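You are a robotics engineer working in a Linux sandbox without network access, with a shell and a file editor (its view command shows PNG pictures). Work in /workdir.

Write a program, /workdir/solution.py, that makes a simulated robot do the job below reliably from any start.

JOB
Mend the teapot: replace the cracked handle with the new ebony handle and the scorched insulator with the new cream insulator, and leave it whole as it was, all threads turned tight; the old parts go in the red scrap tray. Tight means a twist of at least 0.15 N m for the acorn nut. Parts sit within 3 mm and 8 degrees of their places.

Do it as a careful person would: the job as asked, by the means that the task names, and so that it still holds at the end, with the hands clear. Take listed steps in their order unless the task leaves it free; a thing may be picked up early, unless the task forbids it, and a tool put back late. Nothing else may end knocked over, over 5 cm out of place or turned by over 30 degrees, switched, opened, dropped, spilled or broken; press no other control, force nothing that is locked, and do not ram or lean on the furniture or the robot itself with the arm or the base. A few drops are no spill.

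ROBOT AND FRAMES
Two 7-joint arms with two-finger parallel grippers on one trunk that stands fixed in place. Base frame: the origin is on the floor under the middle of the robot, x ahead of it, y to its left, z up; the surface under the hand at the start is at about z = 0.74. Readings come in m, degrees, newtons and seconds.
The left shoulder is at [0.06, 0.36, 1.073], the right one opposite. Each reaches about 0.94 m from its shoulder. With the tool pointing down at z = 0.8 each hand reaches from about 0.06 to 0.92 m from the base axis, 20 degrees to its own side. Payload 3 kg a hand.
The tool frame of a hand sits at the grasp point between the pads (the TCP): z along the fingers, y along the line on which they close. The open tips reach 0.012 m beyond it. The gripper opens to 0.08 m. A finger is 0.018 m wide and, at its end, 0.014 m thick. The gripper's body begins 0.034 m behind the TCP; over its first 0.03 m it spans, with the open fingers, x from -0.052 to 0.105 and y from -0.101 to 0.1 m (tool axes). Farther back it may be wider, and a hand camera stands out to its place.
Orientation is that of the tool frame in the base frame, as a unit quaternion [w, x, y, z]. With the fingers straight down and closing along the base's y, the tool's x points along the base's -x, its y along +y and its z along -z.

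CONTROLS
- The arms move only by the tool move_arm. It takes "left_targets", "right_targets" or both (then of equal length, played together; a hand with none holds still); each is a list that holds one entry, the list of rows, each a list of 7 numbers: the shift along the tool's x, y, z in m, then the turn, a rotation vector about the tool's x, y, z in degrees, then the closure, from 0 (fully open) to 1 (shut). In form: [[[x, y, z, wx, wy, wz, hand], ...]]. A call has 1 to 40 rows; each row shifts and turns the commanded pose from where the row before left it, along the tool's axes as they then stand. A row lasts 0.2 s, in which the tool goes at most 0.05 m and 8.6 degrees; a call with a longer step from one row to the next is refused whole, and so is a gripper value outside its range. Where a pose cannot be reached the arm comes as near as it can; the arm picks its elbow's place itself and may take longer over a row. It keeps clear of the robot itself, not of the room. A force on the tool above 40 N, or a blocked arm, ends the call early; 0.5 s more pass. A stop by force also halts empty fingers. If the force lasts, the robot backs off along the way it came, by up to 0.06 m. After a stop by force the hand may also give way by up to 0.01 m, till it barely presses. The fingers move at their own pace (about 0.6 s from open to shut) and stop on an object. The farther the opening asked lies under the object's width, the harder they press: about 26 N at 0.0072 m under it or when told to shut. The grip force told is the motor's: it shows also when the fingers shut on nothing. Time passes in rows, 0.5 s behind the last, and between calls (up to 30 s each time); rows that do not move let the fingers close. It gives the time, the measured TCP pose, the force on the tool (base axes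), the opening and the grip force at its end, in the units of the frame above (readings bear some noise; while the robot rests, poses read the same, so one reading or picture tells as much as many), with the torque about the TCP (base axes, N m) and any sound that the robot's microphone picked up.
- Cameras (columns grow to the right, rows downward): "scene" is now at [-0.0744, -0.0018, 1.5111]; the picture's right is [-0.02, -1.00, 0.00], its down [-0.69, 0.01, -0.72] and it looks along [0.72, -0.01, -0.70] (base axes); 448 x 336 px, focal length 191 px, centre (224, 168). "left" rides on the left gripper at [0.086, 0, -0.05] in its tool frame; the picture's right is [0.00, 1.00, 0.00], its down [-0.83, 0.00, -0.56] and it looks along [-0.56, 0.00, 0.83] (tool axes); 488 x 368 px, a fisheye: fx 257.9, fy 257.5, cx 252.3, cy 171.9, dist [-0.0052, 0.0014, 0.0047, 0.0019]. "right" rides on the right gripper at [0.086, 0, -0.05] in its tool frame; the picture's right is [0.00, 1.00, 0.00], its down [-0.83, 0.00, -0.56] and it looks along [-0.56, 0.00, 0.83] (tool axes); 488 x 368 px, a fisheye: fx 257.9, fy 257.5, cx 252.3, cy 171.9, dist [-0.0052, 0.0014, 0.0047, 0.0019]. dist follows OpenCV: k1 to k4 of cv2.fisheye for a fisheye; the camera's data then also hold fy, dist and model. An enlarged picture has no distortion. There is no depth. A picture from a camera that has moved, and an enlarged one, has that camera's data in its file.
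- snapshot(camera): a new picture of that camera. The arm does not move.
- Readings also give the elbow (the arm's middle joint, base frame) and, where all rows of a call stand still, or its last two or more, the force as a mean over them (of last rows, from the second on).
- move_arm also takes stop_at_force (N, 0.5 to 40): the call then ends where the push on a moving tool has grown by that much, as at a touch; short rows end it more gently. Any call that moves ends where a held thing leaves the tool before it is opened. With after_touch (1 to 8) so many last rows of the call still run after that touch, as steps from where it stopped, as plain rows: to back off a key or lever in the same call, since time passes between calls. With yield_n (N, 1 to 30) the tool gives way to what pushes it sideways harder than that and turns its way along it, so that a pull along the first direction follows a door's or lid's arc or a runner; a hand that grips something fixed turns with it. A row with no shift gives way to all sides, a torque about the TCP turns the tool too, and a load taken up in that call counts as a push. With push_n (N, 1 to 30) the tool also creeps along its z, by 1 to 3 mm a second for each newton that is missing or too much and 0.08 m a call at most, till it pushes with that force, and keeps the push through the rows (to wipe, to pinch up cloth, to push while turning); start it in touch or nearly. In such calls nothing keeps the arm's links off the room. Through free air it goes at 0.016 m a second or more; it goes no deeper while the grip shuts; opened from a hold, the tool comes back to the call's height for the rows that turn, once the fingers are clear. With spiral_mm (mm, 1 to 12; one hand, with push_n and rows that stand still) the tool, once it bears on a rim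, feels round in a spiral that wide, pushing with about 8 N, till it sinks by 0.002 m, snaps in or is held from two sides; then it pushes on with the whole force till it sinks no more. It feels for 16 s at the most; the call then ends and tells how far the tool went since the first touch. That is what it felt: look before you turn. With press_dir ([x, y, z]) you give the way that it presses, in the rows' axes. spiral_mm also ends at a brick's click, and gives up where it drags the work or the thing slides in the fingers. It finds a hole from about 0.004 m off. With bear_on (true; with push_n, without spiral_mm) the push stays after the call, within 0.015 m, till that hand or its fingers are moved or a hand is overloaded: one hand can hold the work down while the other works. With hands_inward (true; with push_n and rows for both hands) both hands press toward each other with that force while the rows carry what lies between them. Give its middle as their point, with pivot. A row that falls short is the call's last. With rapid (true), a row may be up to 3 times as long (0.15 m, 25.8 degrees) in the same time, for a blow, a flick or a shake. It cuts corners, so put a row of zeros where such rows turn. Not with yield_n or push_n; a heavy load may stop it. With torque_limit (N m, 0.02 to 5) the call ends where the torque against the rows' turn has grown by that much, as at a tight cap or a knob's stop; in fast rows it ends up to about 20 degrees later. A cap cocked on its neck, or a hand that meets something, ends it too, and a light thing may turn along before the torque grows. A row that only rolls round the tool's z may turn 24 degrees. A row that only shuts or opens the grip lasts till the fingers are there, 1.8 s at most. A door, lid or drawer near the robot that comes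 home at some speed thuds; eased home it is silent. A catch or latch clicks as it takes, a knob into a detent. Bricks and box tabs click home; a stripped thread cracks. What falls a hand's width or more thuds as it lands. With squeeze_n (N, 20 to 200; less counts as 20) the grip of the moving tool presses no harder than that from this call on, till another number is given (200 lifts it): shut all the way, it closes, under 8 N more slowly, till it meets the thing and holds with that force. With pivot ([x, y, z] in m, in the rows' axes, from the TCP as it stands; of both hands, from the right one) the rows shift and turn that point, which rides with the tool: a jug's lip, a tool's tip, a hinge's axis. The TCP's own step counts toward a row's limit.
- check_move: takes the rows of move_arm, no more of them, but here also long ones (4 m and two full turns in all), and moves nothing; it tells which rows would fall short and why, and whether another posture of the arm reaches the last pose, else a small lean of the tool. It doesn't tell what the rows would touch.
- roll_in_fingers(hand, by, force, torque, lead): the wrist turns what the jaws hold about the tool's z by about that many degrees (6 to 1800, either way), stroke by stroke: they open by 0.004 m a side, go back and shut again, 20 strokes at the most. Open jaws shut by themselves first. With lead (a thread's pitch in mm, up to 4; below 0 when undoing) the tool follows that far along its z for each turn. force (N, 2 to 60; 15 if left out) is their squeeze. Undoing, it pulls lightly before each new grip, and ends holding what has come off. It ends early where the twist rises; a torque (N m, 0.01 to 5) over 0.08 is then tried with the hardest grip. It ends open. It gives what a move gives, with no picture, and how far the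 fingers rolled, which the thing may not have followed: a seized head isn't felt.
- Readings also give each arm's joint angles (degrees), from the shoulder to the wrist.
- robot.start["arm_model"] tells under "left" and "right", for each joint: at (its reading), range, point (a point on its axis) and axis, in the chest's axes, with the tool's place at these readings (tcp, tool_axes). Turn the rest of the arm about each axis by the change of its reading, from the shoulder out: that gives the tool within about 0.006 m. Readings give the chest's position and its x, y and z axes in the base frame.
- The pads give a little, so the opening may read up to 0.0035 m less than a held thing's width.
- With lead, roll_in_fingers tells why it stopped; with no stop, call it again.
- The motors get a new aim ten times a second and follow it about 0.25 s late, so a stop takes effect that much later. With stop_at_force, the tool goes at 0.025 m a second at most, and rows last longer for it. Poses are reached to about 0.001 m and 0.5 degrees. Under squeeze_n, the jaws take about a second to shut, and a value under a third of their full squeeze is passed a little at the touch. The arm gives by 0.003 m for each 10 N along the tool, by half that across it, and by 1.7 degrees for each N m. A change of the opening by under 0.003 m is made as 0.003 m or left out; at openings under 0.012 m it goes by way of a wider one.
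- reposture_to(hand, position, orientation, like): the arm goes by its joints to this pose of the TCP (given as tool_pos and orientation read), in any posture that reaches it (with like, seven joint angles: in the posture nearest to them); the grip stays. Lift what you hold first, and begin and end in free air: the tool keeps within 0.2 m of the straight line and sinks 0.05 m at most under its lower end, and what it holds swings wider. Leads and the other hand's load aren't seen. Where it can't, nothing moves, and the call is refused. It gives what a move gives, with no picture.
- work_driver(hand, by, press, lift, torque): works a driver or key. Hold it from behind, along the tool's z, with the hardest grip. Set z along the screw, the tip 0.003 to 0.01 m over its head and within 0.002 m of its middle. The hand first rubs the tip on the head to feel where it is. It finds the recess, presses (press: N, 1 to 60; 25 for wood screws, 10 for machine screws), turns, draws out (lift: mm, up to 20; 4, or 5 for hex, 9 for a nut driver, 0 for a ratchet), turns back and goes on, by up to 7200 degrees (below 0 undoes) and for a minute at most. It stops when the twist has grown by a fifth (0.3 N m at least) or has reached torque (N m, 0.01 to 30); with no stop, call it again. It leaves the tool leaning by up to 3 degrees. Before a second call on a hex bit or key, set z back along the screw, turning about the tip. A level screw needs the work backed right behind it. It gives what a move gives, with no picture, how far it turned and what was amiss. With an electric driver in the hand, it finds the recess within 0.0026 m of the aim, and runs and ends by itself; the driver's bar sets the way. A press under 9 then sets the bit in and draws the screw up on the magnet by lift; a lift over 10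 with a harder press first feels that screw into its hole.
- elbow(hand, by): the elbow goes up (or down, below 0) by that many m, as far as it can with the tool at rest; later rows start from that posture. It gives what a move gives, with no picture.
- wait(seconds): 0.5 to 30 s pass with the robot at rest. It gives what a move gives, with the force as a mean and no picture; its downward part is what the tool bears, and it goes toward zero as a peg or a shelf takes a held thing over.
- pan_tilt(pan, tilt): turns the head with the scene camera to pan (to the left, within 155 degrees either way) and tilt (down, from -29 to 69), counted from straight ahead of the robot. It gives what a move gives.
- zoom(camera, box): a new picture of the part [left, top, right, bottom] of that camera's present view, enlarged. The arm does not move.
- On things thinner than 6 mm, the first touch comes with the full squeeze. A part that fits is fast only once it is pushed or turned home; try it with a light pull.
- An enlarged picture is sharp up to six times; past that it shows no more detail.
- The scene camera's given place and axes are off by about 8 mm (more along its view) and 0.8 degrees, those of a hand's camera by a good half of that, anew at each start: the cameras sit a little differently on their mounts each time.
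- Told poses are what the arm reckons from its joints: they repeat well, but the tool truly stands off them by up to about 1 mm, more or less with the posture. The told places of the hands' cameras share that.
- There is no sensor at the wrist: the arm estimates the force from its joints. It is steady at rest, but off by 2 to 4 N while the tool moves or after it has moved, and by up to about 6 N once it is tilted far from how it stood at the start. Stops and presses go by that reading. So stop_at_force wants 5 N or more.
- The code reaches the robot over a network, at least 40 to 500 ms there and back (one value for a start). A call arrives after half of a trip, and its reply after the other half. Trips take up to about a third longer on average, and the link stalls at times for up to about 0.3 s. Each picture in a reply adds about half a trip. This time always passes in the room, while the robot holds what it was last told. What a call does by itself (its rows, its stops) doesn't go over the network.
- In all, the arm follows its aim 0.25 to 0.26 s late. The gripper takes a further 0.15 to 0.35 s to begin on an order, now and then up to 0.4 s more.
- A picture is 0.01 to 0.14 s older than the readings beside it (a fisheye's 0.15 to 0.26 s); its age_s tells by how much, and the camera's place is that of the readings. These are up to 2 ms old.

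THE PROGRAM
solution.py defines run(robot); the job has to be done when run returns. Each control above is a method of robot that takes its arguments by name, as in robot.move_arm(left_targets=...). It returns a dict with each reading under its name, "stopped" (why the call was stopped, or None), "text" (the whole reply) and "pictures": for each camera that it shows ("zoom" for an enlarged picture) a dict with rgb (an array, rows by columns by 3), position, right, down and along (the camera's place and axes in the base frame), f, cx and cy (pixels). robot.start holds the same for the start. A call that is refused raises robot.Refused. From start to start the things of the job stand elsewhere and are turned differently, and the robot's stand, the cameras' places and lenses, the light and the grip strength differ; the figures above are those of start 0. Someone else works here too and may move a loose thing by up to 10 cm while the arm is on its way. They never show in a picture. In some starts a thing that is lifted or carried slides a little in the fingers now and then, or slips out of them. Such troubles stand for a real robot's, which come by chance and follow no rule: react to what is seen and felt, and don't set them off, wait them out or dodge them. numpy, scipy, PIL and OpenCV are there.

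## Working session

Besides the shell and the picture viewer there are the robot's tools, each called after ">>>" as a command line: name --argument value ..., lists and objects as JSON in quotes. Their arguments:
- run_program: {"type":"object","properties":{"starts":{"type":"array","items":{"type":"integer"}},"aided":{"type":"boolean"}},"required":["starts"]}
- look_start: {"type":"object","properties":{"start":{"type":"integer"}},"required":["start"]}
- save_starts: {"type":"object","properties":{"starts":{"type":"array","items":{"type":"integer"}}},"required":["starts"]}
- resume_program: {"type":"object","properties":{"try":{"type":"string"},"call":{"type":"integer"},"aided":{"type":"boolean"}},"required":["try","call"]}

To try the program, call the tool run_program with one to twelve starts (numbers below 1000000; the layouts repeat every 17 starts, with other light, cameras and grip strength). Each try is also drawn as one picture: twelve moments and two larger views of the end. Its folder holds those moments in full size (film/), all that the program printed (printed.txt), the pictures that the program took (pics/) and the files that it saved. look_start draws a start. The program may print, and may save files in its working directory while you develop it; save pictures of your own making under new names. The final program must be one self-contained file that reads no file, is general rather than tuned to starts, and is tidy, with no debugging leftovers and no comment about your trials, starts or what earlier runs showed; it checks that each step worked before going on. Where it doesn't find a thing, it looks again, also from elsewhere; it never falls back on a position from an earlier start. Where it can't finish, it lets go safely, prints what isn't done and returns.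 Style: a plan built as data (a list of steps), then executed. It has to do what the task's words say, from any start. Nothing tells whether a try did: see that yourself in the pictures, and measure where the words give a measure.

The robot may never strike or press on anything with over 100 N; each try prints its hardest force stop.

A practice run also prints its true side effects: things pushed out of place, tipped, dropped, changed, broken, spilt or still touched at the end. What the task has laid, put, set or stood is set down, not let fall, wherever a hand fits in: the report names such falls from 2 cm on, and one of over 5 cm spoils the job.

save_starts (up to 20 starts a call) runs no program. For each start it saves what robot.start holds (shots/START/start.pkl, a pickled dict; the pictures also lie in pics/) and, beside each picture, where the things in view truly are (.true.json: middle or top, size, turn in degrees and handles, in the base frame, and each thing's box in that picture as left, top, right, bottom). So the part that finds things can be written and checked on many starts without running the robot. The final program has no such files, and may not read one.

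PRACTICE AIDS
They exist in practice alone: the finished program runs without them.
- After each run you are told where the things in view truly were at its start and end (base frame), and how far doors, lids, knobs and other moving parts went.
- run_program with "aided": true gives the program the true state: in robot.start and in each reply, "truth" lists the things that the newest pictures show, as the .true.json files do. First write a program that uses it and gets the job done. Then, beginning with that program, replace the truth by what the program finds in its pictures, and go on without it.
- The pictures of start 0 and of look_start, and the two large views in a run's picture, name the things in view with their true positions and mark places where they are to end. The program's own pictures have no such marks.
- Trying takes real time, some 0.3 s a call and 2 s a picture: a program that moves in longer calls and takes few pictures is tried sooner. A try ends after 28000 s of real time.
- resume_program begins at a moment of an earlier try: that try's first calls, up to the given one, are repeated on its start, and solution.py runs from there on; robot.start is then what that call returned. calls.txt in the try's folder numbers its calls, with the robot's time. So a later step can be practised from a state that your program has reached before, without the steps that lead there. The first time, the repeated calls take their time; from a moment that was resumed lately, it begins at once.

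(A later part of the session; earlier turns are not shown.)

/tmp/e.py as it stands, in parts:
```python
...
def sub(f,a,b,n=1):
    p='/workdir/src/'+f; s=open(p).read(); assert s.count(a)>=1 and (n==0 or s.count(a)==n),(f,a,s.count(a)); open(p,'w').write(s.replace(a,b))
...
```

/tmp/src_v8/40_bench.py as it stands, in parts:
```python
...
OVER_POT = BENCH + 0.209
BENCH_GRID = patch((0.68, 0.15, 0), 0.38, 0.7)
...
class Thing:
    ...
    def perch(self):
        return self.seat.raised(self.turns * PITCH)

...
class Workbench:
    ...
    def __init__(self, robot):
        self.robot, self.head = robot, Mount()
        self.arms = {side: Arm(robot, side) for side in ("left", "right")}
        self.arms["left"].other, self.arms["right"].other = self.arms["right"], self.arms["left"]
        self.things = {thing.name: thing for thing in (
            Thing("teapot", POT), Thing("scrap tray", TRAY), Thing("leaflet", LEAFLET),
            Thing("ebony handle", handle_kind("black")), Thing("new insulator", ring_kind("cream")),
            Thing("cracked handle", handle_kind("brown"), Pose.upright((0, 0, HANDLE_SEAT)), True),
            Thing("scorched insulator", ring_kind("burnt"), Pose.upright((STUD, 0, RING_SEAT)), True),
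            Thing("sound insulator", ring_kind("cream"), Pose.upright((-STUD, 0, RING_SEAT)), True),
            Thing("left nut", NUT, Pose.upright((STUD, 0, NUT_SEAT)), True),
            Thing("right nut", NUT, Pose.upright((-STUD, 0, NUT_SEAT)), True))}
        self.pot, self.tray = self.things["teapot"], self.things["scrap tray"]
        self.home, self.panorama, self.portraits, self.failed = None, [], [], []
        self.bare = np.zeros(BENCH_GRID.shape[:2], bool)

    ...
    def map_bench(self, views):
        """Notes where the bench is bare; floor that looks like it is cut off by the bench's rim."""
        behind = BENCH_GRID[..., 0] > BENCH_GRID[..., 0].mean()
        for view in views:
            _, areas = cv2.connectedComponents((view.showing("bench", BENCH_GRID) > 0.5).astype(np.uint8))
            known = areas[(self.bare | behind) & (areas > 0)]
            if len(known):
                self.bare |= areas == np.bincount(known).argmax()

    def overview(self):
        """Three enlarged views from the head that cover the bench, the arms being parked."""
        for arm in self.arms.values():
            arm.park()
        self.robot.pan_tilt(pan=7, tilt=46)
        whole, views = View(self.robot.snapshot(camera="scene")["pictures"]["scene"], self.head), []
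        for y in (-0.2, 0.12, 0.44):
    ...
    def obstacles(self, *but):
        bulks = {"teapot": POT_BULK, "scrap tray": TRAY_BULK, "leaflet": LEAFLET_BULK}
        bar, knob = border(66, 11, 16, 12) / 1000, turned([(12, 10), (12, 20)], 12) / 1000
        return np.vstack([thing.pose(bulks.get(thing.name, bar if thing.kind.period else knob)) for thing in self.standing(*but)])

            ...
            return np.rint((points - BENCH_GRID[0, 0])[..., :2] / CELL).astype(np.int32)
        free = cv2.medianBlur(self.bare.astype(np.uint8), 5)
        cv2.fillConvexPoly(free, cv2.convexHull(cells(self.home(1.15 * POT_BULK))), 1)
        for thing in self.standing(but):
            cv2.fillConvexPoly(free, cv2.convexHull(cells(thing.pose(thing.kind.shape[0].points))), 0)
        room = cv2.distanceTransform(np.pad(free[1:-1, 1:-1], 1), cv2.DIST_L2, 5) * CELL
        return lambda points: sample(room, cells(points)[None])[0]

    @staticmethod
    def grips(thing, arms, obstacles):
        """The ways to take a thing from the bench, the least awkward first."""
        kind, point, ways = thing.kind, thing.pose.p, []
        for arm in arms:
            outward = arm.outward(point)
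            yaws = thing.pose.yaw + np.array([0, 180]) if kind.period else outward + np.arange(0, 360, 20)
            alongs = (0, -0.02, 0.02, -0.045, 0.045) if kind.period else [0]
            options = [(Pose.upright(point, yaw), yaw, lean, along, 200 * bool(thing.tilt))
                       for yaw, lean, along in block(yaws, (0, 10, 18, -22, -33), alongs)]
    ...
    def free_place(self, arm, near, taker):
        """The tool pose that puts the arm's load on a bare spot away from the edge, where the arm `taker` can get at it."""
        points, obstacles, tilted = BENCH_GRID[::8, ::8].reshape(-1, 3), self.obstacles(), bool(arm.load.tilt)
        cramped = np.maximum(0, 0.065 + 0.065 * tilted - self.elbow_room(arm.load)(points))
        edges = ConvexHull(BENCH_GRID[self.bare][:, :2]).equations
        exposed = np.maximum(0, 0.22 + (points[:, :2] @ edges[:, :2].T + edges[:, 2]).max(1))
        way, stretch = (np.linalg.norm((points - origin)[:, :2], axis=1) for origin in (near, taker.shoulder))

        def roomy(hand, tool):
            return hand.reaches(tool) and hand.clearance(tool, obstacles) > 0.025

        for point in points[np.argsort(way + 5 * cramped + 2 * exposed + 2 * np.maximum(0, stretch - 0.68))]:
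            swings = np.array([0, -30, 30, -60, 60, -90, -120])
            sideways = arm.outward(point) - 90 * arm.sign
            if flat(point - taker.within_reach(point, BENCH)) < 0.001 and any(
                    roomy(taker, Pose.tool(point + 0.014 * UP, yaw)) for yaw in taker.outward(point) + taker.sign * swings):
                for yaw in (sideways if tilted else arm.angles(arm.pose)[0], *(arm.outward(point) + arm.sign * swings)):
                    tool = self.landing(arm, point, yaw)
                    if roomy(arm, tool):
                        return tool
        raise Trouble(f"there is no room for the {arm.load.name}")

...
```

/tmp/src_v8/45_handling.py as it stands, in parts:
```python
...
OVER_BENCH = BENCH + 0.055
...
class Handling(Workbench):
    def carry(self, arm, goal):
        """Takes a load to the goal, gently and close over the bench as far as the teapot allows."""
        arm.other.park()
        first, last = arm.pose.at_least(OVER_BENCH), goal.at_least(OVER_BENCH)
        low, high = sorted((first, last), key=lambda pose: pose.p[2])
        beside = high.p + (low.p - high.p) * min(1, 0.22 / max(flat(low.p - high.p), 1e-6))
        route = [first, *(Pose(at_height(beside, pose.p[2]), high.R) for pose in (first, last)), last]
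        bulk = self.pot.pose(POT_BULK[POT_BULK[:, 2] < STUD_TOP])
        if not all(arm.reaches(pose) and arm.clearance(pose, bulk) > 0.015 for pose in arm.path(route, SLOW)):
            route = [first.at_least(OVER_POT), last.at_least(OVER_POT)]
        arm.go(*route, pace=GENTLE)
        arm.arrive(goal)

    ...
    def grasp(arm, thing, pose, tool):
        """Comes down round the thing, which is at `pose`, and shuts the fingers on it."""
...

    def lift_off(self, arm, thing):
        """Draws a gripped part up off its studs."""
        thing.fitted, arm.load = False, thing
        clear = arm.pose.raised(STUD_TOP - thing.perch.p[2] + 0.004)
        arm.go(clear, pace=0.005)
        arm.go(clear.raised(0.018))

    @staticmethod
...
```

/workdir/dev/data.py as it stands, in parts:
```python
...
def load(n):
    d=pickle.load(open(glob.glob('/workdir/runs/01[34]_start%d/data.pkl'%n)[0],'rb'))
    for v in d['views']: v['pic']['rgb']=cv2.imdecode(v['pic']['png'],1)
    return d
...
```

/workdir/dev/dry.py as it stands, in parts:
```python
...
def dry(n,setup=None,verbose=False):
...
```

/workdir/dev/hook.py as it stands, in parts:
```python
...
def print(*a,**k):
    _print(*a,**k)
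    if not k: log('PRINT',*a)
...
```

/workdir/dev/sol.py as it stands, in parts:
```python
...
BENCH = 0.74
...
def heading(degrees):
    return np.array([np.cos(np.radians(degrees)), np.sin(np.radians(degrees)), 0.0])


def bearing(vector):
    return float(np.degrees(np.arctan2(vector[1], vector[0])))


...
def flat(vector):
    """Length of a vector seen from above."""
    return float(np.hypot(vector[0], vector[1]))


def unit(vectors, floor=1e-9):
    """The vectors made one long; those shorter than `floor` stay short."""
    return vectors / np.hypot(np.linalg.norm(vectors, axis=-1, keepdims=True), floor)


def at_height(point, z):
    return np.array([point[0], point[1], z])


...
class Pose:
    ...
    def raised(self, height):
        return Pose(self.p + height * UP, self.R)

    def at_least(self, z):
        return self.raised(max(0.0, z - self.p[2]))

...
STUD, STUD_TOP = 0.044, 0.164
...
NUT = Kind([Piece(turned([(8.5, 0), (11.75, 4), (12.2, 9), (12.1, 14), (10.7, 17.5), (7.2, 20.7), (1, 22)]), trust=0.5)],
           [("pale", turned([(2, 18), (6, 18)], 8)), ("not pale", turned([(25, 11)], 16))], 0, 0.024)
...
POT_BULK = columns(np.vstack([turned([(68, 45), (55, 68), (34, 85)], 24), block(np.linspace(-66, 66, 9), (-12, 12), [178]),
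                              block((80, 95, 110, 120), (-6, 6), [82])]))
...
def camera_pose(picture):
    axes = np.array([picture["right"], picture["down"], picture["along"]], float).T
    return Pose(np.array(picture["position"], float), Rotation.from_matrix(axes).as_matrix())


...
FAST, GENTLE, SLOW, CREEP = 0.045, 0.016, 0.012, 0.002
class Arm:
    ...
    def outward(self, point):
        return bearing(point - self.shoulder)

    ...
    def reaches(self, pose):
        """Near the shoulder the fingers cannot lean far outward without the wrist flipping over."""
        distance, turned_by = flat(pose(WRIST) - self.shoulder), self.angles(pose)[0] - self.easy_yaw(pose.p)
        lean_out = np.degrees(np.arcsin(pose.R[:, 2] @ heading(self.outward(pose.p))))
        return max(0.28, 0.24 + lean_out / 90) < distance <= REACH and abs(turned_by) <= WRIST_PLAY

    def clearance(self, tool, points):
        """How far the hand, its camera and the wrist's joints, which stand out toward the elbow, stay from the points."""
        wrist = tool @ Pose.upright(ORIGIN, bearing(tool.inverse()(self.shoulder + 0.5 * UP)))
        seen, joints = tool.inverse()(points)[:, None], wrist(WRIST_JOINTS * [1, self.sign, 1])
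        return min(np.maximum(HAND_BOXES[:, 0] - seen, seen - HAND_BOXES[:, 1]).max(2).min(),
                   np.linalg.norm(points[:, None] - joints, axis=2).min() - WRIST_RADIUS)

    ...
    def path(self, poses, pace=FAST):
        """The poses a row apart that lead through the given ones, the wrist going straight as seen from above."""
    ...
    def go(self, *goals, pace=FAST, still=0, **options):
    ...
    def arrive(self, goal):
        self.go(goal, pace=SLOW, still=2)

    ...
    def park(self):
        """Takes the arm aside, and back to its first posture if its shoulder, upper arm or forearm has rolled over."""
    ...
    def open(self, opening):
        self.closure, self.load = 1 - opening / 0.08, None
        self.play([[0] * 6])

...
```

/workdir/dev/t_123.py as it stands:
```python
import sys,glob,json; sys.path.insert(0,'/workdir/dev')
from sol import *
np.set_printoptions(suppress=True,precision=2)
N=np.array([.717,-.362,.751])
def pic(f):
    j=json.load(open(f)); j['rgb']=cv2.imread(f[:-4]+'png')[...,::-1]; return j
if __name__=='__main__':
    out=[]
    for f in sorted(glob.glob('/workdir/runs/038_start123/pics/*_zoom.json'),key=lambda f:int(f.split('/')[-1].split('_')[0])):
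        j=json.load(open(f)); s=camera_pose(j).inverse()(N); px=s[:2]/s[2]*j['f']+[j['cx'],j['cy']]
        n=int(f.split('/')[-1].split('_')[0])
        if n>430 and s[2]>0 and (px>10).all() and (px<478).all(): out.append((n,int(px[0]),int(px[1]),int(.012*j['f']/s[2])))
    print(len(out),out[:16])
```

>>> run_program --starts '[200,201,202,203,204,205,206,207,208,209,210,211]'

```text
start 200: the program ran to its end; ended at 953 s after 528 calls; force stops 0; side effects: none; picture: runs/044_start200/film.png
truly, at the start (base frame, m): silver teapot middle [0.497, 0.067, 0.822], turned -54.0 degrees; cream insulator middle [0.645, 0.093, 0.745], turned 41.0 degrees; cream insulator middle [0.538, 0.011, 0.873], turned -54.0 degrees; ebony handle middle [0.449, 0.303, 0.748], turned 7.0 degrees; acorn nut middle [0.486, 0.082, 0.906], turned -54.0 degrees; acorn nut middle [0.538, 0.011, 0.906], turned -54.0 degrees; cracked handle middle [0.512, 0.046, 0.887], turned -54.0 degrees; scorched insulator middle [0.486, 0.082, 0.873], turned -54.0 degrees; pot scrap top [0.6, -0.24, 0.744], turned -93.0 degrees; teapot leaflet middle [0.856, 0.177, 0.873], turned -93.0 degrees; red scrap tray middle [0.6, -0.24, 0.752], turned -93.0 degrees
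truly, at the end (base frame, m): silver teapot middle [0.495, 0.065, 0.822], turned -54.0 degrees; cream insulator middle [0.485, 0.08, 0.873], turned 62.0 degrees; cream insulator middle [0.536, 0.009, 0.873], turned -54.0 degrees; ebony handle middle [0.511, 0.045, 0.887], turned -54.0 degrees; acorn nut middle [0.484, 0.08, 0.906], turned 54.0 degrees; acorn nut middle [0.536, 0.009, 0.906], turned 40.0 degrees; cracked handle middle [0.615, -0.241, 0.752], turned -93.0 degrees; scorched insulator middle [0.573, -0.269, 0.749], turned -65.0 degrees; pot scrap top [0.6, -0.24, 0.744], turned -93.0 degrees; drip pan middle [0.435, 0.62, 0.745], turned -90.0 degrees; candle cup middle [0.525, 0.63, 0.758], turned -90.0 degrees; drip pan middle [0.435, 0.71, 0.745], turned -90.0 degrees; candle cup middle [0.525, 0.705, 0.758], turned -90.0 degrees; gilt nozzle middle [0.61, 0.63, 0.751], turned -90.0 degrees; gilt nozzle middle [0.61, 0.705, 0.751], turned -90.0 degrees; red candle middle [0.695, 0.65, 0.785], turned -90.0 degrees
The left nut holds against 0.54 N m.
The right nut holds against 0.36 N m.
The teapot is mended.

start 201: the program ran to its end; ended at 958 s after 519 calls; force stops 0; side effects: none; picture: runs/044_start201/film.png
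truly, at the start (base frame, m): silver teapot middle [0.626, 0.176, 0.822], turned -87.0 degrees; cream insulator middle [0.463, 0.368, 0.745], turned 50.0 degrees; cream insulator middle [0.629, 0.107, 0.873], turned -87.0 degrees; ebony handle middle [0.64, 0.308, 0.748], turned 177.0 degrees; acorn nut middle [0.625, 0.195, 0.906], turned -87.0 degrees; acorn nut middle [0.629, 0.107, 0.906], turned -87.0 degrees; cracked handle middle [0.627, 0.151, 0.887], turned -87.0 degrees; scorched insulator middle [0.625, 0.195, 0.873], turned -87.0 degrees; pot scrap top [0.6, -0.14, 0.744], turned -93.0 degrees; red scrap tray middle [0.6, -0.14, 0.752], turned -93.0 degrees
truly, at the end (base frame, m): silver teapot middle [0.625, 0.176, 0.822], turned -88.0 degrees; cream insulator middle [0.623, 0.194, 0.873], turned 52.0 degrees; cream insulator middle [0.628, 0.108, 0.873], turned -90.0 degrees; ebony handle middle [0.626, 0.152, 0.887], turned 93.0 degrees; acorn nut middle [0.624, 0.195, 0.906], turned -133.0 degrees; acorn nut middle [0.628, 0.107, 0.906], turned -18.0 degrees; cracked handle middle [0.615, -0.141, 0.752], turned -93.0 degrees; scorched insulator middle [0.572, -0.17, 0.749], turned -93.0 degrees; pot scrap top [0.6, -0.14, 0.744], turned -93.0 degrees; drip pan middle [0.435, 0.72, 0.745], turned -90.0 degrees; candle cup middle [0.525, 0.73, 0.758], turned -90.0 degrees; gilt nozzle middle [0.61, 0.73, 0.751], turned -90.0 degrees; drip pan middle [0.435, 0.81, 0.745], turned -90.0 degrees; candle cup middle [0.525, 0.805, 0.758], turned -90.0 degrees
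The left nut holds against 0.29 N m.
The right nut holds against 0.34 N m.
The teapot is mended.

start 202: the program ran to its end; ended at 2024 s after 978 calls; force stops 0; side effects: pot nut1 on the floor; picture: runs/044_start202/film.png
truly, at the start (base frame, m): silver teapot middle [0.705, 0.151, 0.822], turned -121.0 degrees; cream insulator middle [0.81, -0.028, 0.745], turned -143.0 degrees; cream insulator middle [0.67, 0.092, 0.873], turned -121.0 degrees; ebony handle middle [0.854, 0.374, 0.748], turned 177.0 degrees; acorn nut middle [0.715, 0.167, 0.906], turned -121.0 degrees; acorn nut middle [0.67, 0.092, 0.906], turned -121.0 degrees; cracked handle middle [0.692, 0.13, 0.887], turned -121.0 degrees; scorched insulator middle [0.715, 0.167, 0.873], turned -121.0 degrees; pot scrap top [0.8, -0.24, 0.744], turned -93.0 degrees
truly, at the end (base frame, m): silver teapot middle [0.657, 0.129, 0.822], turned -82.0 degrees; cream insulator middle [0.81, -0.028, 0.745], turned -143.0 degrees; cream insulator middle [0.666, 0.061, 0.873], turned -83.0 degrees; ebony handle middle [0.854, 0.374, 0.748], turned 177.0 degrees; acorn nut middle [0.742, 0.314, 0.751], turned 68.0 degrees; acorn nut middle [0.517, -0.397, 0.012], turned 154.0 degrees; cracked handle middle [0.66, 0.104, 0.887], turned -83.0 degrees; scorched insulator middle [0.655, 0.147, 0.873], turned -81.0 degrees; pot scrap top [0.8, -0.24, 0.744], turned -93.0 degrees; drip pan middle [0.635, 0.62, 0.745], turned -90.0 degrees
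take off the right nut: the right nut has left the fingers
take off the right nut: the right nut is not to be seen
take off the right nut: the right nut is not to be seen
take off the right nut: the right nut is not to be seen
take off the right nut: the right nut is not to be seen
take off the right nut: the right nut is not to be seen
take off the right nut: the right nut is not to be seen
Not done: take off the right nut; lay the cracked handle in the tray; lay the scorched insulator in the tray; fit the new insulator; fit the ebony handle; turn the left nut on tight; turn the right nut on tight; stand the teapot back in its place; see that the old parts still lie in the tray; clear the hands

start 203: the program ran to its end; ended at 963 s after 530 calls; force stops 0; side effects: none; picture: runs/044_start203/film.png
truly, at the start (base frame, m): silver teapot middle [0.679, 0.247, 0.822], turned -45.0 degrees; cream insulator middle [0.585, 0.017, 0.745], turned -91.0 degrees; cream insulator middle [0.729, 0.198, 0.873], turned -45.0 degrees; ebony handle middle [0.916, 0.439, 0.748], turned 33.0 degrees; acorn nut middle [0.666, 0.26, 0.906], turned -45.0 degrees; acorn nut middle [0.729, 0.198, 0.906], turned -45.0 degrees; cracked handle middle [0.697, 0.229, 0.887], turned -45.0 degrees; scorched insulator middle [0.666, 0.26, 0.873], turned -45.0 degrees; pot scrap top [0.7, -0.14, 0.744], turned -93.0 degrees; red scrap tray middle [0.7, -0.14, 0.752], turned -93.0 degrees
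truly, at the end (base frame, m): silver teapot middle [0.681, 0.247, 0.822], turned -46.0 degrees; cream insulator middle [0.669, 0.261, 0.873], turned -123.0 degrees; cream insulator middle [0.73, 0.197, 0.873], turned -46.0 degrees; ebony handle middle [0.699, 0.228, 0.887], turned -45.0 degrees; acorn nut middle [0.668, 0.261, 0.906], turned -142.0 degrees; acorn nut middle [0.729, 0.197, 0.906], turned 28.0 degrees; cracked handle middle [0.716, -0.14, 0.752], turned -93.0 degrees; scorched insulator middle [0.673, -0.169, 0.749], turned -93.0 degrees; pot scrap top [0.7, -0.137, 0.744], turned -93.0 degrees; drip pan middle [0.535, 0.72, 0.745], turned -90.0 degrees; candle cup middle [0.625, 0.73, 0.758], turned -90.0 degrees
The left nut holds against 0.46 N m.
turn the right nut on tight: the right nut is no longer where it was seen
The right nut holds against 0.56 N m.
The teapot is mended.

start 204: the program ran to its end; ended at 1036 s after 540 calls; force stops 0; side effects: none; picture: runs/044_start204/film.png
truly, at the start (base frame, m): silver teapot middle [0.669, 0.107, 0.822], turned -142.0 degrees; cream insulator middle [0.845, 0.268, 0.745], turned 77.0 degrees; cream insulator middle [0.615, 0.064, 0.873], turned -142.0 degrees; ebony handle middle [0.802, 0.366, 0.748], turned 82.0 degrees; acorn nut middle [0.684, 0.119, 0.906], turned -142.0 degrees; acorn nut middle [0.615, 0.064, 0.906], turned -142.0 degrees; cracked handle middle [0.649, 0.091, 0.887], turned -142.0 degrees; scorched insulator middle [0.684, 0.119, 0.873], turned -142.0 degrees; pot scrap top [0.75, -0.14, 0.744], turned -93.0 degrees; red scrap tray middle [0.75, -0.14, 0.752], turned -93.0 degrees
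truly, at the end (base frame, m): silver teapot middle [0.671, 0.107, 0.822], turned -143.0 degrees; cream insulator middle [0.686, 0.119, 0.873], turned 50.0 degrees; cream insulator middle [0.616, 0.066, 0.873], turned -143.0 degrees; ebony handle middle [0.651, 0.092, 0.887], turned -142.0 degrees; acorn nut middle [0.686, 0.119, 0.906], turned -46.0 degrees; acorn nut middle [0.616, 0.065, 0.906], turned -52.0 degrees; cracked handle middle [0.765, -0.141, 0.752], turned -93.0 degrees; scorched insulator middle [0.723, -0.17, 0.749], turned -93.0 degrees; pot scrap top [0.75, -0.14, 0.744], turned -93.0 degrees; drip pan middle [0.585, 0.72, 0.745], turned -90.0 degrees
turn the left nut on tight: the left nut is no longer where it was seen
The left nut holds against 0.35 N m.
The right nut holds against 0.37 N m.
The teapot is mended.

start 205: the program ran to its end; ended at 1079 s after 538 calls; force stops 0; side effects: none; picture: runs/044_start205/film.png
truly, at the start (base frame, m): silver teapot middle [0.726, -0.056, 0.822], turned -95.0 degrees; cream insulator middle [0.517, 0.112, 0.745], turned 123.0 degrees; ebony handle middle [0.615, 0.273, 0.748], turned 34.0 degrees; acorn nut middle [0.728, -0.037, 0.906], turned -95.0 degrees; acorn nut middle [0.72, -0.125, 0.906], turned -95.0 degrees; cracked handle middle [0.724, -0.081, 0.887], turned -95.0 degrees; pot scrap top [0.7, -0.29, 0.744], turned -93.0 degrees
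truly, at the end (base frame, m): silver teapot middle [0.727, -0.057, 0.822], turned -96.0 degrees; cream insulator middle [0.728, -0.039, 0.873], turned 139.0 degrees; cream insulator middle [0.72, -0.125, 0.873], turned -95.0 degrees; ebony handle middle [0.724, -0.081, 0.887], turned -96.0 degrees; acorn nut middle [0.729, -0.038, 0.906], turned -173.0 degrees; acorn nut middle [0.72, -0.126, 0.906], turned 36.0 degrees; cracked handle middle [0.717, -0.292, 0.752], turned -93.0 degrees; scorched insulator middle [0.675, -0.32, 0.749], turned -92.0 degrees; pot scrap top [0.7, -0.29, 0.744], turned -93.0 degrees; drip pan middle [0.535, 0.57, 0.745], turned -90.0 degrees; drip pan middle [0.535, 0.66, 0.745], turned -90.0 degrees; candle cup middle [0.625, 0.58, 0.758], turned -90.0 degrees; candle cup middle [0.625, 0.655, 0.758], turned -90.0 degrees
fit the new insulator: the new insulator is no longer where it was seen
fit the new insulator: the new insulator has left the fingers
The left nut holds against 0.38 N m.
The right nut holds against 0.24 N m.
The teapot is mended.

start 206: the program ran to its end; ended at 2539 s after 1173 calls; force stops 0; side effects: none; picture: runs/044_start206/film.png
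truly, at the start (base frame, m): silver teapot middle [0.71, 0.094, 0.822], turned -101.0 degrees; cream insulator middle [0.79, -0.059, 0.745], turned -45.0 degrees; cream insulator middle [0.696, 0.026, 0.873], turned -101.0 degrees; ebony handle middle [0.726, 0.339, 0.748], turned 100.0 degrees; acorn nut middle [0.714, 0.112, 0.906], turned -101.0 degrees; acorn nut middle [0.696, 0.026, 0.906], turned -101.0 degrees; cracked handle middle [0.705, 0.069, 0.887], turned -101.0 degrees; scorched insulator middle [0.714, 0.112, 0.873], turned -101.0 degrees; pot scrap top [0.75, -0.24, 0.744], turned -93.0 degrees; red scrap tray middle [0.75, -0.24, 0.752], turned -93.0 degrees
truly, at the end (base frame, m): silver teapot middle [0.625, 0.116, 0.822], turned -95.0 degrees; cream insulator middle [0.627, 0.135, 0.873], turned -77.0 degrees; cream insulator middle [0.62, 0.048, 0.873], turned -97.0 degrees; ebony handle middle [0.624, 0.091, 0.887], turned 85.0 degrees; acorn nut middle [0.627, 0.135, 0.906], turned -160.0 degrees; acorn nut middle [0.039, 0.223, 0.057], turned -125.0 degrees; cracked handle middle [0.766, -0.241, 0.752], turned -93.0 degrees; scorched insulator middle [0.723, -0.268, 0.749], turned -92.0 degrees; pot scrap top [0.75, -0.24, 0.744], turned -93.0 degrees; drip pan middle [0.585, 0.62, 0.745], turned -90.0 degrees; drip pan middle [0.585, 0.71, 0.745], turned -90.0 degrees
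take off the right nut: the right nut has left the fingers
The left nut holds against 0.45 N m.
turn the right nut on tight: the right nut has left the fingers
turn the right nut on tight: the right nut is not to be seen
turn the right nut on tight: the right nut is not to be seen
turn the right nut on tight: the right nut is not to be seen
turn the right nut on tight: the right nut is not to be seen
turn the right nut on tight: the right nut is not to be seen
turn the right nut on tight: the right nut is not to be seen
Not done: turn the right nut on tight; stand the teapot back in its place; see that the old parts still lie in the tray; clear the hands

start 207: the program ran to its end; ended at 947 s after 507 calls; force stops 0; side effects: none; picture: runs/044_start207/film.png
truly, at the start (base frame, m): silver teapot middle [0.533, 0.243, 0.822], turned -115.0 degrees; cream insulator middle [0.678, 0.219, 0.745], turned -81.0 degrees; cream insulator middle [0.504, 0.18, 0.873], turned -115.0 degrees; ebony handle middle [0.56, 0.417, 0.748], turned 163.0 degrees; acorn nut middle [0.541, 0.26, 0.906], turned -115.0 degrees; acorn nut middle [0.504, 0.18, 0.906], turned -115.0 degrees; cracked handle middle [0.522, 0.22, 0.887], turned -115.0 degrees; scorched insulator middle [0.541, 0.26, 0.873], turned -115.0 degrees; pot scrap top [0.65, -0.14, 0.744], turned -93.0 degrees; red scrap tray middle [0.65, -0.14, 0.752], turned -93.0 degrees
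truly, at the end (base frame, m): silver teapot middle [0.533, 0.243, 0.822], turned -117.0 degrees; cream insulator middle [0.542, 0.26, 0.873], turned -77.0 degrees; cream insulator middle [0.503, 0.181, 0.873], turned -118.0 degrees; ebony handle middle [0.521, 0.219, 0.887], turned 65.0 degrees; acorn nut middle [0.542, 0.259, 0.906], turned 162.0 degrees; acorn nut middle [0.502, 0.181, 0.906], turned -96.0 degrees; cracked handle middle [0.666, -0.141, 0.752], turned -93.0 degrees; scorched insulator middle [0.622, -0.168, 0.749], turned 88.0 degrees; pot scrap top [0.65, -0.14, 0.744], turned -93.0 degrees; drip pan middle [0.485, 0.72, 0.745], turned -90.0 degrees; candle cup middle [0.575, 0.73, 0.758], turned -90.0 degrees; drip pan middle [0.485, 0.81, 0.745], turned -90.0 degrees
The left nut holds against 0.37 N m.
The right nut holds against 0.29 N m.
The teapot is mended.

start 208: the program ran to its end; ended at 1067 s after 549 calls; force stops 0; side effects: none; picture: runs/044_start208/film.png
truly, at the start (base frame, m): silver teapot middle [0.731, 0.005, 0.822], turned -143.0 degrees; cream insulator middle [0.883, 0.093, 0.745], turned 171.0 degrees; cream insulator middle [0.676, -0.037, 0.873], turned -143.0 degrees; ebony handle middle [0.727, 0.354, 0.748], turned 108.0 degrees; acorn nut middle [0.746, 0.016, 0.906], turned -143.0 degrees; acorn nut middle [0.676, -0.037, 0.906], turned -143.0 degrees; cracked handle middle [0.711, -0.011, 0.887], turned -143.0 degrees; scorched insulator middle [0.746, 0.016, 0.873], turned -143.0 degrees; pot scrap top [0.8, -0.24, 0.744], turned -93.0 degrees; red scrap tray middle [0.8, -0.24, 0.752], turned -93.0 degrees
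truly, at the end (base frame, m): silver teapot middle [0.731, 0.004, 0.822], turned -143.0 degrees; cream insulator middle [0.745, 0.016, 0.873], turned -6.0 degrees; cream insulator middle [0.676, -0.038, 0.873], turned -143.0 degrees; ebony handle middle [0.712, -0.011, 0.887], turned 37.0 degrees; acorn nut middle [0.746, 0.015, 0.906], turned 151.0 degrees; acorn nut middle [0.676, -0.038, 0.906], turned -76.0 degrees; cracked handle middle [0.815, -0.24, 0.752], turned -93.0 degrees; scorched insulator middle [0.772, -0.269, 0.749], turned -95.0 degrees; pot scrap top [0.8, -0.24, 0.744], turned -93.0 degrees; drip pan middle [0.635, 0.62, 0.745], turned -90.0 degrees
The left nut holds against 0.55 N m.
The right nut holds against 0.45 N m.
The teapot is mended.

start 209: the program ran to its end; ended at 981 s after 511 calls; force stops 0; side effects: none; picture: runs/044_start209/film.png
truly, at the start (base frame, m): silver teapot middle [0.718, 0.114, 0.822], turned -113.0 degrees; cream insulator middle [0.56, 0.162, 0.745], turned 17.0 degrees; cream insulator middle [0.691, 0.05, 0.873], turned -113.0 degrees; ebony handle middle [0.494, 0.363, 0.748], turned -150.0 degrees; acorn nut middle [0.725, 0.131, 0.906], turned -113.0 degrees; acorn nut middle [0.691, 0.05, 0.906], turned -113.0 degrees; cracked handle middle [0.708, 0.09, 0.887], turned -113.0 degrees; pot scrap top [0.65, -0.14, 0.744], turned -93.0 degrees; red scrap tray middle [0.65, -0.14, 0.752], turned -93.0 degrees
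truly, at the end (base frame, m): silver teapot middle [0.718, 0.115, 0.822], turned -112.0 degrees; cream insulator middle [0.724, 0.132, 0.873], turned 17.0 degrees; cream insulator middle [0.691, 0.05, 0.873], turned -113.0 degrees; ebony handle middle [0.708, 0.092, 0.887], turned 68.0 degrees; acorn nut middle [0.725, 0.133, 0.906], turned 149.0 degrees; acorn nut middle [0.692, 0.051, 0.906], turned -26.0 degrees; cracked handle middle [0.667, -0.139, 0.752], turned -93.0 degrees; scorched insulator middle [0.623, -0.17, 0.749], turned -91.0 degrees; pot scrap top [0.65, -0.14, 0.744], turned -93.0 degrees; drip pan middle [0.485, 0.72, 0.745], turned -90.0 degrees; candle cup middle [0.575, 0.73, 0.758], turned -90.0 degrees; drip pan middle [0.485, 0.81, 0.745], turned -90.0 degrees
The left nut holds against 0.24 N m.
turn the right nut on tight: the right nut is no longer where it was seen
The right nut holds against 0.61 N m.
The teapot is mended.

start 210: the program ran to its end; ended at 1531 s after 690 calls; force stops 0; side effects: none; picture: runs/044_start210/film.png
truly, at the start (base frame, m): silver teapot middle [0.647, -0.043, 0.822], turned -31.0 degrees; cream insulator middle [0.52, 0.225, 0.745], turned -100.0 degrees; cream insulator middle [0.706, -0.078, 0.873], turned -31.0 degrees; ebony handle middle [0.664, 0.186, 0.748], turned 1.0 degrees; acorn nut middle [0.631, -0.033, 0.906], turned -31.0 degrees; acorn nut middle [0.706, -0.078, 0.906], turned -31.0 degrees; cracked handle middle [0.668, -0.056, 0.887], turned -31.0 degrees; scorched insulator middle [0.631, -0.033, 0.873], turned -31.0 degrees; pot scrap top [0.65, -0.29, 0.744], turned -93.0 degrees; red scrap tray middle [0.65, -0.29, 0.752], turned -93.0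 degrees
truly, at the end (base frame, m): silver teapot middle [0.647, -0.041, 0.822], turned -32.0 degrees; cream insulator middle [0.631, -0.031, 0.873], turned -24.0 degrees; cream insulator middle [0.705, -0.077, 0.873], turned -31.0 degrees; ebony handle middle [0.669, -0.054, 0.887], turned -31.0 degrees; acorn nut middle [0.631, -0.031, 0.906], turned -80.0 degrees; acorn nut middle [0.706, -0.077, 0.906], turned -62.0 degrees; cracked handle middle [0.665, -0.292, 0.752], turned -93.0 degrees; scorched insulator middle [0.622, -0.318, 0.749], turned -92.0 degrees; pot scrap top [0.65, -0.29, 0.744], turned -93.0 degrees; drip pan middle [0.485, 0.57, 0.745], turned -90.0 degrees; drip pan middle [0.485, 0.66, 0.745], turned -90.0 degrees; candle cup middle [0.575, 0.58, 0.758], turned -90.0 degrees; candle cup middle [0.575, 0.655, 0.758], turned -90.0 degrees; gilt nozzle middle [0.66, 0.58, 0.751], turned -90.0 degrees; gilt nozzle middle [0.66, 0.655, 0.751], turned -90.0 degrees
take off the left nut: the left nut has left the fingers
take off the right nut: the right nut has left the fingers
fit the ebony handle: the ebony handle has left the fingers
The left nut holds against 0.34 N m.
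The right nut holds against 0.36 N m.
The teapot is mended.

start 211: the program ran to its end; ended at 1092 s after 541 calls; force stops 0; side effects: none; picture: runs/044_start211/film.png
truly, at the start (base frame, m): silver teapot middle [0.621, 0.145, 0.822], turned -99.0 degrees; cream insulator middle [0.565, 0.326, 0.745], turned 73.0 degrees; cream insulator middle [0.61, 0.077, 0.873], turned -99.0 degrees; ebony handle middle [0.453, 0.275, 0.748], turned 10.0 degrees; acorn nut middle [0.624, 0.163, 0.906], turned -99.0 degrees; acorn nut middle [0.61, 0.077, 0.906], turned -99.0 degrees; cracked handle middle [0.617, 0.12, 0.887], turned -99.0 degrees; scorched insulator middle [0.624, 0.163, 0.873], turned -99.0 degrees; pot scrap top [0.6, -0.14, 0.744], turned -93.0 degrees; red scrap tray middle [0.6, -0.14, 0.752], turned -93.0 degrees
truly, at the end (base frame, m): silver teapot middle [0.62, 0.145, 0.822], turned -99.0 degrees; cream insulator middle [0.624, 0.163, 0.873], turned 65.0 degrees; cream insulator middle [0.609, 0.076, 0.873], turned -105.0 degrees; ebony handle middle [0.617, 0.12, 0.887], turned -99.0 degrees; acorn nut middle [0.623, 0.163, 0.906], turned -132.0 degrees; acorn nut middle [0.609, 0.077, 0.906], turned -51.0 degrees; cracked handle middle [0.615, -0.141, 0.752], turned -93.0 degrees; scorched insulator middle [0.572, -0.168, 0.749], turned -76.0 degrees; pot scrap top [0.6, -0.14, 0.744], turned -93.0 degrees; drip pan middle [0.435, 0.72, 0.745], turned -90.0 degrees; candle cup middle [0.525, 0.73, 0.758], turned -90.0 degrees; gilt nozzle middle [0.61, 0.73, 0.751], turned -90.0 degrees; drip pan middle [0.435, 0.81, 0.745], turned -90.0 degrees; candle cup middle [0.525, 0.805, 0.758], turned -90.0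 degrees
The left nut holds against 0.45 N m.
The right nut holds against 0.52 N m.
The teapot is mended.
```

```bash
cd /workdir; cat > dev/t_slips.py <<'EOF'
import sys; sys.path.insert(0,'/workdir/dev')
from t_123 import *
# prints zoom pictures (call, camera place) with the lengths of the moves between them, round each 4-view inspection / first search
for run in sys.argv[1:]:
    C=[l.split() for l in open(f'/workdir/runs/{run}/calls.txt')]
    F=sorted(glob.glob(f'/workdir/runs/{run}/pics/*_zoom.json'),key=lambda f:int(f.split('/')[-1].split('_')[0]))
    E=[];d=[];t=0
    for c in C:
        if c[-1]=='zoom':
            f=F[len(E)]; j=json.load(open(f)); cam=camera_pose(j); ray=cam.R@np.r_[(244-j['cx'])/j['f'],(244-j['cy'])/j['f'],1]
            E.append((int(c[0]),cam.p*1e3,(cam.p+ray*(.75-cam.p[2])/ray[2])*1e3,d)); d=[]
        else: d.append(round(float(c[1])-t,1))
        t=float(c[1])
    print('==',run); n=0
    for i,(c,p,at,d) in enumerate(E):
        if i>16 and abs(p[2]-1040)<4 and E[i-1][1][2]<1010 and len(d)>3 and not (abs(E[i-1][1][2]-1000)<4 and len(d)<6):
            nxt=next((e for e in E[i:i+5] if abs(e[1][2]-1030)<3),None); head=any(e[1][2]>1400 for e in E[i:i+6])
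            if nxt or head: print(c,'after',E[i-1][1].round(),d[-12:],'looks at',at[:2].round(),'insp',nxt and nxt[2][:2].round(),'head' if head else ''); n+=1
            if n>4: break
EOF
python dev/t_slips.py 032_start102 035_start108 038_start123 038_start124 044_start202 044_start205 044_start206 044_start210
```

```text
== 032_start102
188 after [679. -38. 968.] [1.1, 0.9, 1.6, 1.4, 0.8, 3.6, 1.2] looks at [ 591. -119.] insp None head
== 035_start108
408 after [ 437. -270.  848.] [1.6, 1.5, 1.8, 1.1, 0.7, 1.5, 3.7, 1.5, 1.4] looks at [ 490. -250.] insp [ 519. -240.] 
434 after [ 434. -271.  850.] [1.7, 1.5, 1.8, 1.1, 3.6, 1.6, 3.8, 7.4, 2.7, 1.4] looks at [ 491. -250.] insp [ 437. -186.] 
459 after [ 360. -231.  848.] [1.4, 1.6, 1.8, 1.1, 1.6, 1.5, 3.3, 1.8, 1.3] looks at [ 419. -200.] insp [ 438. -186.] 
== 038_start123
427 after [ 579. -284.  850.] [1.2, 1.4, 1.2, 0.9, 3.4, 1.2, 1.6, 2.2, 1.1] looks at [ 634. -277.] insp None head
== 038_start124
408 after [ 444. -187.  848.] [1.5, 1.4, 1.7, 1.0, 1.6, 1.4, 3.2, 1.7, 1.2] looks at [ 494. -163.] insp [527. -82.] 
== 044_start202
== 044_start205
261 after [422. 108. 850.] [1.6, 1.6, 1.3, 1.2, 1.3, 1.4, 3.4, 1.5, 1.4] looks at [470.  74.] insp [485.  52.] 
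== 044_start206
== 044_start210
123 after [587.  35. 968.] [2.1, 1.3, 1.1, 4.3, 1.7, 2.3, 2.1, 1.4] looks at [598. 140.] insp [563. -23.] 
354 after [ 661. -378.  864.] [2.3, 1.8, 2.8, 1.7, 1.6, 1.5, 1.7, 4.2, 1.6] looks at [ 639. -294.] insp [ 664. -277.] 
435 after [579. 186. 850.] [1.8, 1.6, 2.1, 1.2, 2.2, 1.6, 2.1, 1.9, 1.5] looks at [641. 195.] insp [661. 184.] 
```

```bash
cd /workdir && cat > /tmp/g.py <<'EOF'
import sys; sys.path.insert(0,'/workdir/dev')
from t_123 import *
for run in sys.argv[1:]:
    C=[l.split() for l in open(f'/workdir/runs/{run}/calls.txt')]
    F=sorted(glob.glob(f'/workdir/runs/{run}/pics/*_zoom.json'),key=lambda f:int(f.split('/')[-1].split('_')[0]))
    E=[];d=[];t=0
    for c in C:
        if c[-1]=='zoom':
            f=F[len(E)]; j=json.load(open(f)); cam=camera_pose(j); ray=cam.R@np.r_[(244-j['cx'])/j['f'],(244-j['cy'])/j['f'],1]
            E.append((int(c[0]),cam.p*1e3,(cam.p+ray*(.75-cam.p[2])/ray[2])*1e3,d,f[-13:-10])); d=[]
        else: d.append(round(float(c[1])-t,1))
        t=float(c[1])
    print('==',run); h=next((i for i,e in enumerate(E) if i>16 and e[1][2]>1400),999)
    for i,e in enumerate(E):
        if i and (963<E[i-1][1][2]<969 and e[0]<330 or h-4<=i<=h): print(e[0],e[4],e[3][:12],e[1].round(),e[2][:2].round())
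EOF
python /tmp/g.py 044_start202 044_start206 044_start210 044_start208
```

```text
== 044_start202
122 154 [2.2, 1.2, 1.1, 3.4, 4.5, 2.8, 1.6, 1.6, 1.5, 1.6, 3.9, 4.4] [594. 111. 999.] [726. 104.]
177 215 [4.6, 3.4, 2.0, 1.4, 1.5, 1.0, 1.5, 3.5, 1.4, 4.8, 1.5, 3.4] [703. -18. 965.] [617. 235.]
186 225 [2.1, 1.2, 1.1, 2.2, 1.5, 1.0, 5.7, 2.0] [592. 107. 999.] [720. 110.]
188 227 [3.7] [606.  -2. 998.] [706. 205.]
191 230 [2.6, 1.4] [ 563.  -94. 1039.] [648. -46.]
195 235 [5.1, 1.3, 0.4] [ -77.   11. 1508.] [ 552. -210.]
== 044_start206
123 153 [2.3, 1.3, 1.2, 3.2, 4.5, 2.7, 1.5, 1.7, 5.7, 5.0, 2.9] [557. 102. 997.] [675.  77.]
187 224 [2.2, 1.3, 1.2, 2.5, 1.5, 1.1, 5.4, 2.0] [557.  99. 998.] [672.  83.]
408 459 [3.9, 4.5] [ 695. -130.  849.] [676. -50.]
418 470 [1.7, 1.7, 1.5, 1.4, 4.0, 1.6, 4.5, 4.9, 2.9] [549.  -4. 998.] [691. 183.]
420 472 [3.8] [558. 108. 998.] [689.  81.]
424 476 [5.7, 4.9, 2.3] [ 528.   76. 1039.] [614.  32.]
428 480 [5.3, 1.4, 0.4] [ -77.   11. 1508.] [ 550. -224.]
== 044_start210
123 152 [2.1, 1.3, 1.1, 4.3, 1.7, 2.3, 2.1, 1.4] [ 502.  179. 1040.] [598. 140.]
194 230 [5.3, 3.6, 3.0, 1.9, 1.7, 1.3, 3.6, 1.4, 4.8, 1.3, 3.4, 1.1] [ 672. -193.  966.] [625.  79.]
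203 240 [2.1, 1.3, 1.1, 2.6, 1.5, 1.0, 5.1, 2.1] [584. -58. 999.] [717. -70.]
205 242 [3.7] [ 590. -169.  999.] [708.  36.]
208 245 [3.0, 1.5] [ 454. -231. 1040.] [ 547. -201.]
213 251 [3.7, 6.5, 1.5, 0.4] [ -77.   11. 1508.] [ 546. -229.]
== 044_start208
125 155 [1.9, 1.2, 1.0, 6.0, 1.7, 2.5, 1.5, 1.6, 4.3, 6.2, 4.5, 2.7] [592. -43. 998.] [725. -50.]
191 228 [1.9, 1.2, 1.1, 3.6, 4.3, 2.5, 1.8, 1.5, 2.5, 1.3] [ 674. -260. 1039.] [ 774. -243.]
```

```bash
cd /workdir && PYTHONPATH=dev python - <<'EOF'
from e import *
s=open('src/45_handling.py').read()
a=s.index('    def carry('); b=s.index('    @staticmethod\n    def grasp(')
s=s[:a]+'''    def peril(self, route):
        """How apt a round thing that fell on this route would be to roll off the bench; the teapot throws it outward."""
        points = np.vstack([np.linspace(a.p, b.p, int(np.linalg.norm(b.p - a.p) / 0.004) + 1) for a, b in zip(route, route[1:])])
        out = (points - self.pot.pose.p) * [1, 1, 0]
        thrown = np.linalg.norm(out, axis=1) < 0.08
        room = np.maximum(0, self.inland(points + 0.25 * unit(out) * thrown[:, None]))
        run = 0.04 + 0.45 * (points[:, 2] - BENCH) + 0.08 * thrown
        return np.sum(0.02 + np.exp(-(room / run) ** 2))

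    def route(self, arm, goal):
        """A way for the load that keeps close over the bench, and climbs or descends on the safest side of the teapot."""
        first, last = arm.pose.at_least(OVER_BENCH), goal.at_least(OVER_BENCH)
        low, high = sorted((first, last), key=lambda pose: pose.p[2])
        stairs = [high.p + (low.p - high.p) * min(1, 0.22 / max(flat(low.p - high.p), 1e-6))]
        if not arm.load.kind.period:
            stairs += [high.p + far * heading(way) for far in (0.1, 0.125, 0.15, 0.18) for way in range(0, 360, 12)]
        routes = [[first, *(Pose(at_height(stair, end.p[2]), high.R) for end in (first, last)), last] for stair in stairs]
        nuts = [part.perch(NUT.shape[0].points) for part in self.things.values() if part.fitted and part.kind is NUT]
        tall = np.vstack([self.pot.pose(np.vstack([POT_BULK[POT_BULK[:, 2] < STUD_TOP], *nuts])), self.obstacles(self.pot)])
        tall = tall[tall[:, 2] > BENCH + 0.03]

        def passable(poses):
            return all(arm.reaches(pose) and arm.clearance(pose, tall) > 0.015 for pose in poses)

        return next((route for route in sorted(routes, key=self.peril) if passable(route) and passable(arm.path(route, SLOW))),
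                    [first.at_least(OVER_POT), last.at_least(OVER_POT)])

    def carry(self, arm, goal):
        arm.other.park()
        arm.go(*self.route(arm, goal), pace=GENTLE)
        arm.arrive(goal)

'''+s[b:]
open('src/45_handling.py','w').write(s)
sub('45_handling.py','''    def lift_off(self, arm, thing):''','''    @staticmethod
    def lift_off(arm, thing):''')
sub('45_handling.py','''        clear = arm.pose.raised(STUD_TOP - thing.perch.p[2] + 0.004)
        arm.go(clear, pace=0.005)
        arm.go(clear.raised(0.018))
''','''        arm.go(arm.pose.at_least(BENCH + STUD_TOP + 0.03), pace=0.005)
''')
sub('40_bench.py','''        edges = ConvexHull(BENCH_GRID[self.bare][:, :2]).equations
        exposed = np.maximum(0, 0.22 + (points[:, :2] @ edges[:, :2].T + edges[:, 2]).max(1))
''','''        exposed = np.maximum(0, 0.22 - self.inland(points))
''')
sub('40_bench.py','''                self.bare |= areas == np.bincount(known).argmax()
''','''                self.bare |= areas == np.bincount(known).argmax()
        self.edges = ConvexHull(BENCH_GRID[self.bare][:, :2]).equations

    def inland(self, points):
        """How far points lie from the bench's near edge and its ends."""
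        edges = self.edges[self.edges[:, 0] < 0.5]
        return -(points[..., :2] @ edges[:, :2].T + edges[:, 2]).max(-1)
''')
sub('40_bench.py','''        self.bare = np.zeros(BENCH_GRID.shape[:2], bool)''','''        self.bare, self.edges = np.zeros(BENCH_GRID.shape[:2], bool), None''')
EOF
dev/build.sh; sed -n '19,30p' dev/dry.py | cut -c1-260; cat > dev/t_route.py <<'EOF'
from dry import *
import dry as D
tot=np.zeros(2)
def setup(J,r):
    old=J.route
    def route(arm,goal):
        t=time.time(); R=old(arm,goal); t=time.time()-t
        first,last=(p.at_least(OVER_POT if p.p[2]>.9 else OVER_BENCH) for p in (arm.pose,goal)); low,high=sorted((first,last),key=lambda p:p.p[2])
        s=high.p+(low.p-high.p)*min(1,.22/max(flat(low.p-high.p),1e-6)); O=[first,*(Pose(at_height(s,e.p[2]),high.R) for e in(first,last)),last]
        if high.p[2]>.9 and not arm.load.kind.period:
            d=R[1].p-high.p; tot[:]+=J.peril(O),J.peril(R)
            print('%s %s %.0f>%.0f%s'%(arm.load.name[:2],'%d@%d'%(flat(d)*1e3,bearing(d)) if len(R)==4 else 'HIGH',J.peril(O),J.peril(R),' %.1fs'%t if t>.4 else ''),end=' | ')
        return R
    J.route=route; print('edge %d'%((.7-J.inland(np.array([.7,.1,0])))*1e3),end=' ')
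for n in ([int(a) for a in sys.argv[1:]] or STARTS): dry(n,setup)
print(tot)
EOF
cd dev && python t_route.py 2>&1 | grep -v "travel/cross_to', 'clear'): (2" | sed 's/ G[lr][0-9]*//g; s/home//; s/back 0//' | cut -c1-230
```

```text
                c=arm.clearance(P,obs)
                if c<.003 and not who.endswith('set_down'): s.bad[s.step,who,'clear']=(round(c*1e3),(P.p*1e3).round().tolist())
        s.t+=.8; x,y,z,w=Rotation.from_matrix(P.R).as_quat()
        s.d.update({a+'_tool_pos':P.p,a+'_orientation':[w,x,y,z],a+'_opening':max(.022,.08*(1-rows[-1][6])),'stopped':None}); return s.d
class V0:
    def __init__(s): s.blockers=[]
    def shows(s,*a): return True
def dry(n,setup=None,verbose=False):
    d=load(n); T=d['truth']; r=Fake(n); J=r.job=Job(r); out=[]
    V=[View(x['pic'],J.head) for x in d['views'] if x['tag'] in('tile','potfar','barfar','ringfar','trayfar')]; J.map_bench(V)
    for name,tn in NAMES.items(): J.things[name].pose=Pose.upright(at_height(T[tn]['centre'],BENCH),T[tn]['yaw']+180)
    t=T['teapot leaflet']; J.things['leaflet'].pose=Pose.upright(at_height(t['centre'],BENCH),t['yaw']+90)@Pose(np.array([-.0965,0,0]))
edge 467 le 179@84 9>9 | ri 100@-59 40>13 | sc 179@-60 27>11 | ne 179@72 60>13 | le 179@72 9>8 | ri 150@-84 40>16 | 1  724,-81/85 W660,-52/90(2s) F680,149 F560,-230  t807
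edge 515 le 179@96 30>44 | ri 125@-23 19>11 | sc 179@-60 28>14 | ne 220@-49 10>10 | le 179@72 30>23 | ri 179@-48 19>15 | 2  705,69/79 W624,91/90 F640,289 F680,-70  t817
edge 417 le 180@-12 14>8 | ri 125@-12 17>13 | sc 125@-23 30>10 | ne 180@-12 9>9 | le 180@-12 14>9 | ri 150@-12 17>14 | 3  522,220/65 W516,163/90(2s) F680,349 F600,29  t812
edge 555 le 179@48 26>13 | ri 149@-60 45>25 | sc 179@-60 30>20 | ne 179@48 30>16 | le 179@48 26>15 | ri 150@-48 45>24 | 4  711,-11/37 W660,-52/90 F720,189 F660,-270! F780,449  t850
edge 417 le 179@36 10>5 | ri 100@-71 42>14 | sc 180@-120 33>43 0.5s | ne 180@72 27>7 | le 179@36 10>5 | ri 125@-96 42>17 | 6  668,-56/149 W636,-64/90(2s) F640,269 F520,-250  t808
edge 460 le 180@23 14>9 | ri 179@-48 35>20 | sc 125@-36 30>9 | ne 180@-12 15>8 | le 179@12 14>9 | ri 180@-36 35>20 | 8  641,224/66 W576,139/90 F680,329 F580,-70  t819
edge 417 le 179@84 11>17 | ri 180@-84 40>27 0.6s | sc 179@-60 30>15 | ne 150@84 67>30 | le 179@12 11>7 | ri 150@-84 40>23 | 9  608,65/130 W564,43/90(2s) F640,229 F520,-150  t803
edge 388 le 180@96 9>12 | ri 99@-48 47>14 | sc 150@-120 38>42 | ne 180@84 60>16 | le 179@36 9>6 | ri 125@-84 47>18 | 10  583,124/100 F600,329 F480,-90  t748
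edge 379 le 160@94 7>6 | ri 149@-60 14>13 | sc 99@156 33>19 | ne 179@84 29>8 | le 179@84 7>6 | ri 179@-60 14>16 | 12  619,106/99 F600,309 F740,-70  t749
edge 368 le 180@24 16>9 | ri 179@36 14>10 | sc 125@-23 28>9 | ne 180@-12 8>7 | le 179@12 16>9 | ri 179@12 14>12 | 13  512,46/126 W480,55/90(3s) F580,249 F660,-70  t807
edge 569 le 179@36 25>14 | ri 99@-48 35>16 | sc HIGH 30>37 | ne 220@-49 12>12 | le 150@24 25>13 | ri 179@-48 35>18 | 15  692,130/59 W660,103/90 F740,309 F680,-90  t811
     {(12, 'scrap/grasp_on_pot', 'far'): 786, (12, 'grasp_on_pot/grasp', 'far'): 786, (12, 'grasp/shut', 'far'): 786, (12, 'scrap/comes_free', 'far'): 786, (12, 'scrap/lift_off', 'far'): 786, (12, 'scrap/carry', 'far'): 786}
edge 465 le 180@-12 18>10 | ri 180@-23 42>15 | sc 149@-36 31>11 | ne 179@-48 37>12 | le 180@-12 18>11 | ri 150@-24 42>16 | 16  697,229/135 W552,163/90 F700,349 F580,-70! F695,425  t863
[1887.049 1059.955]
```

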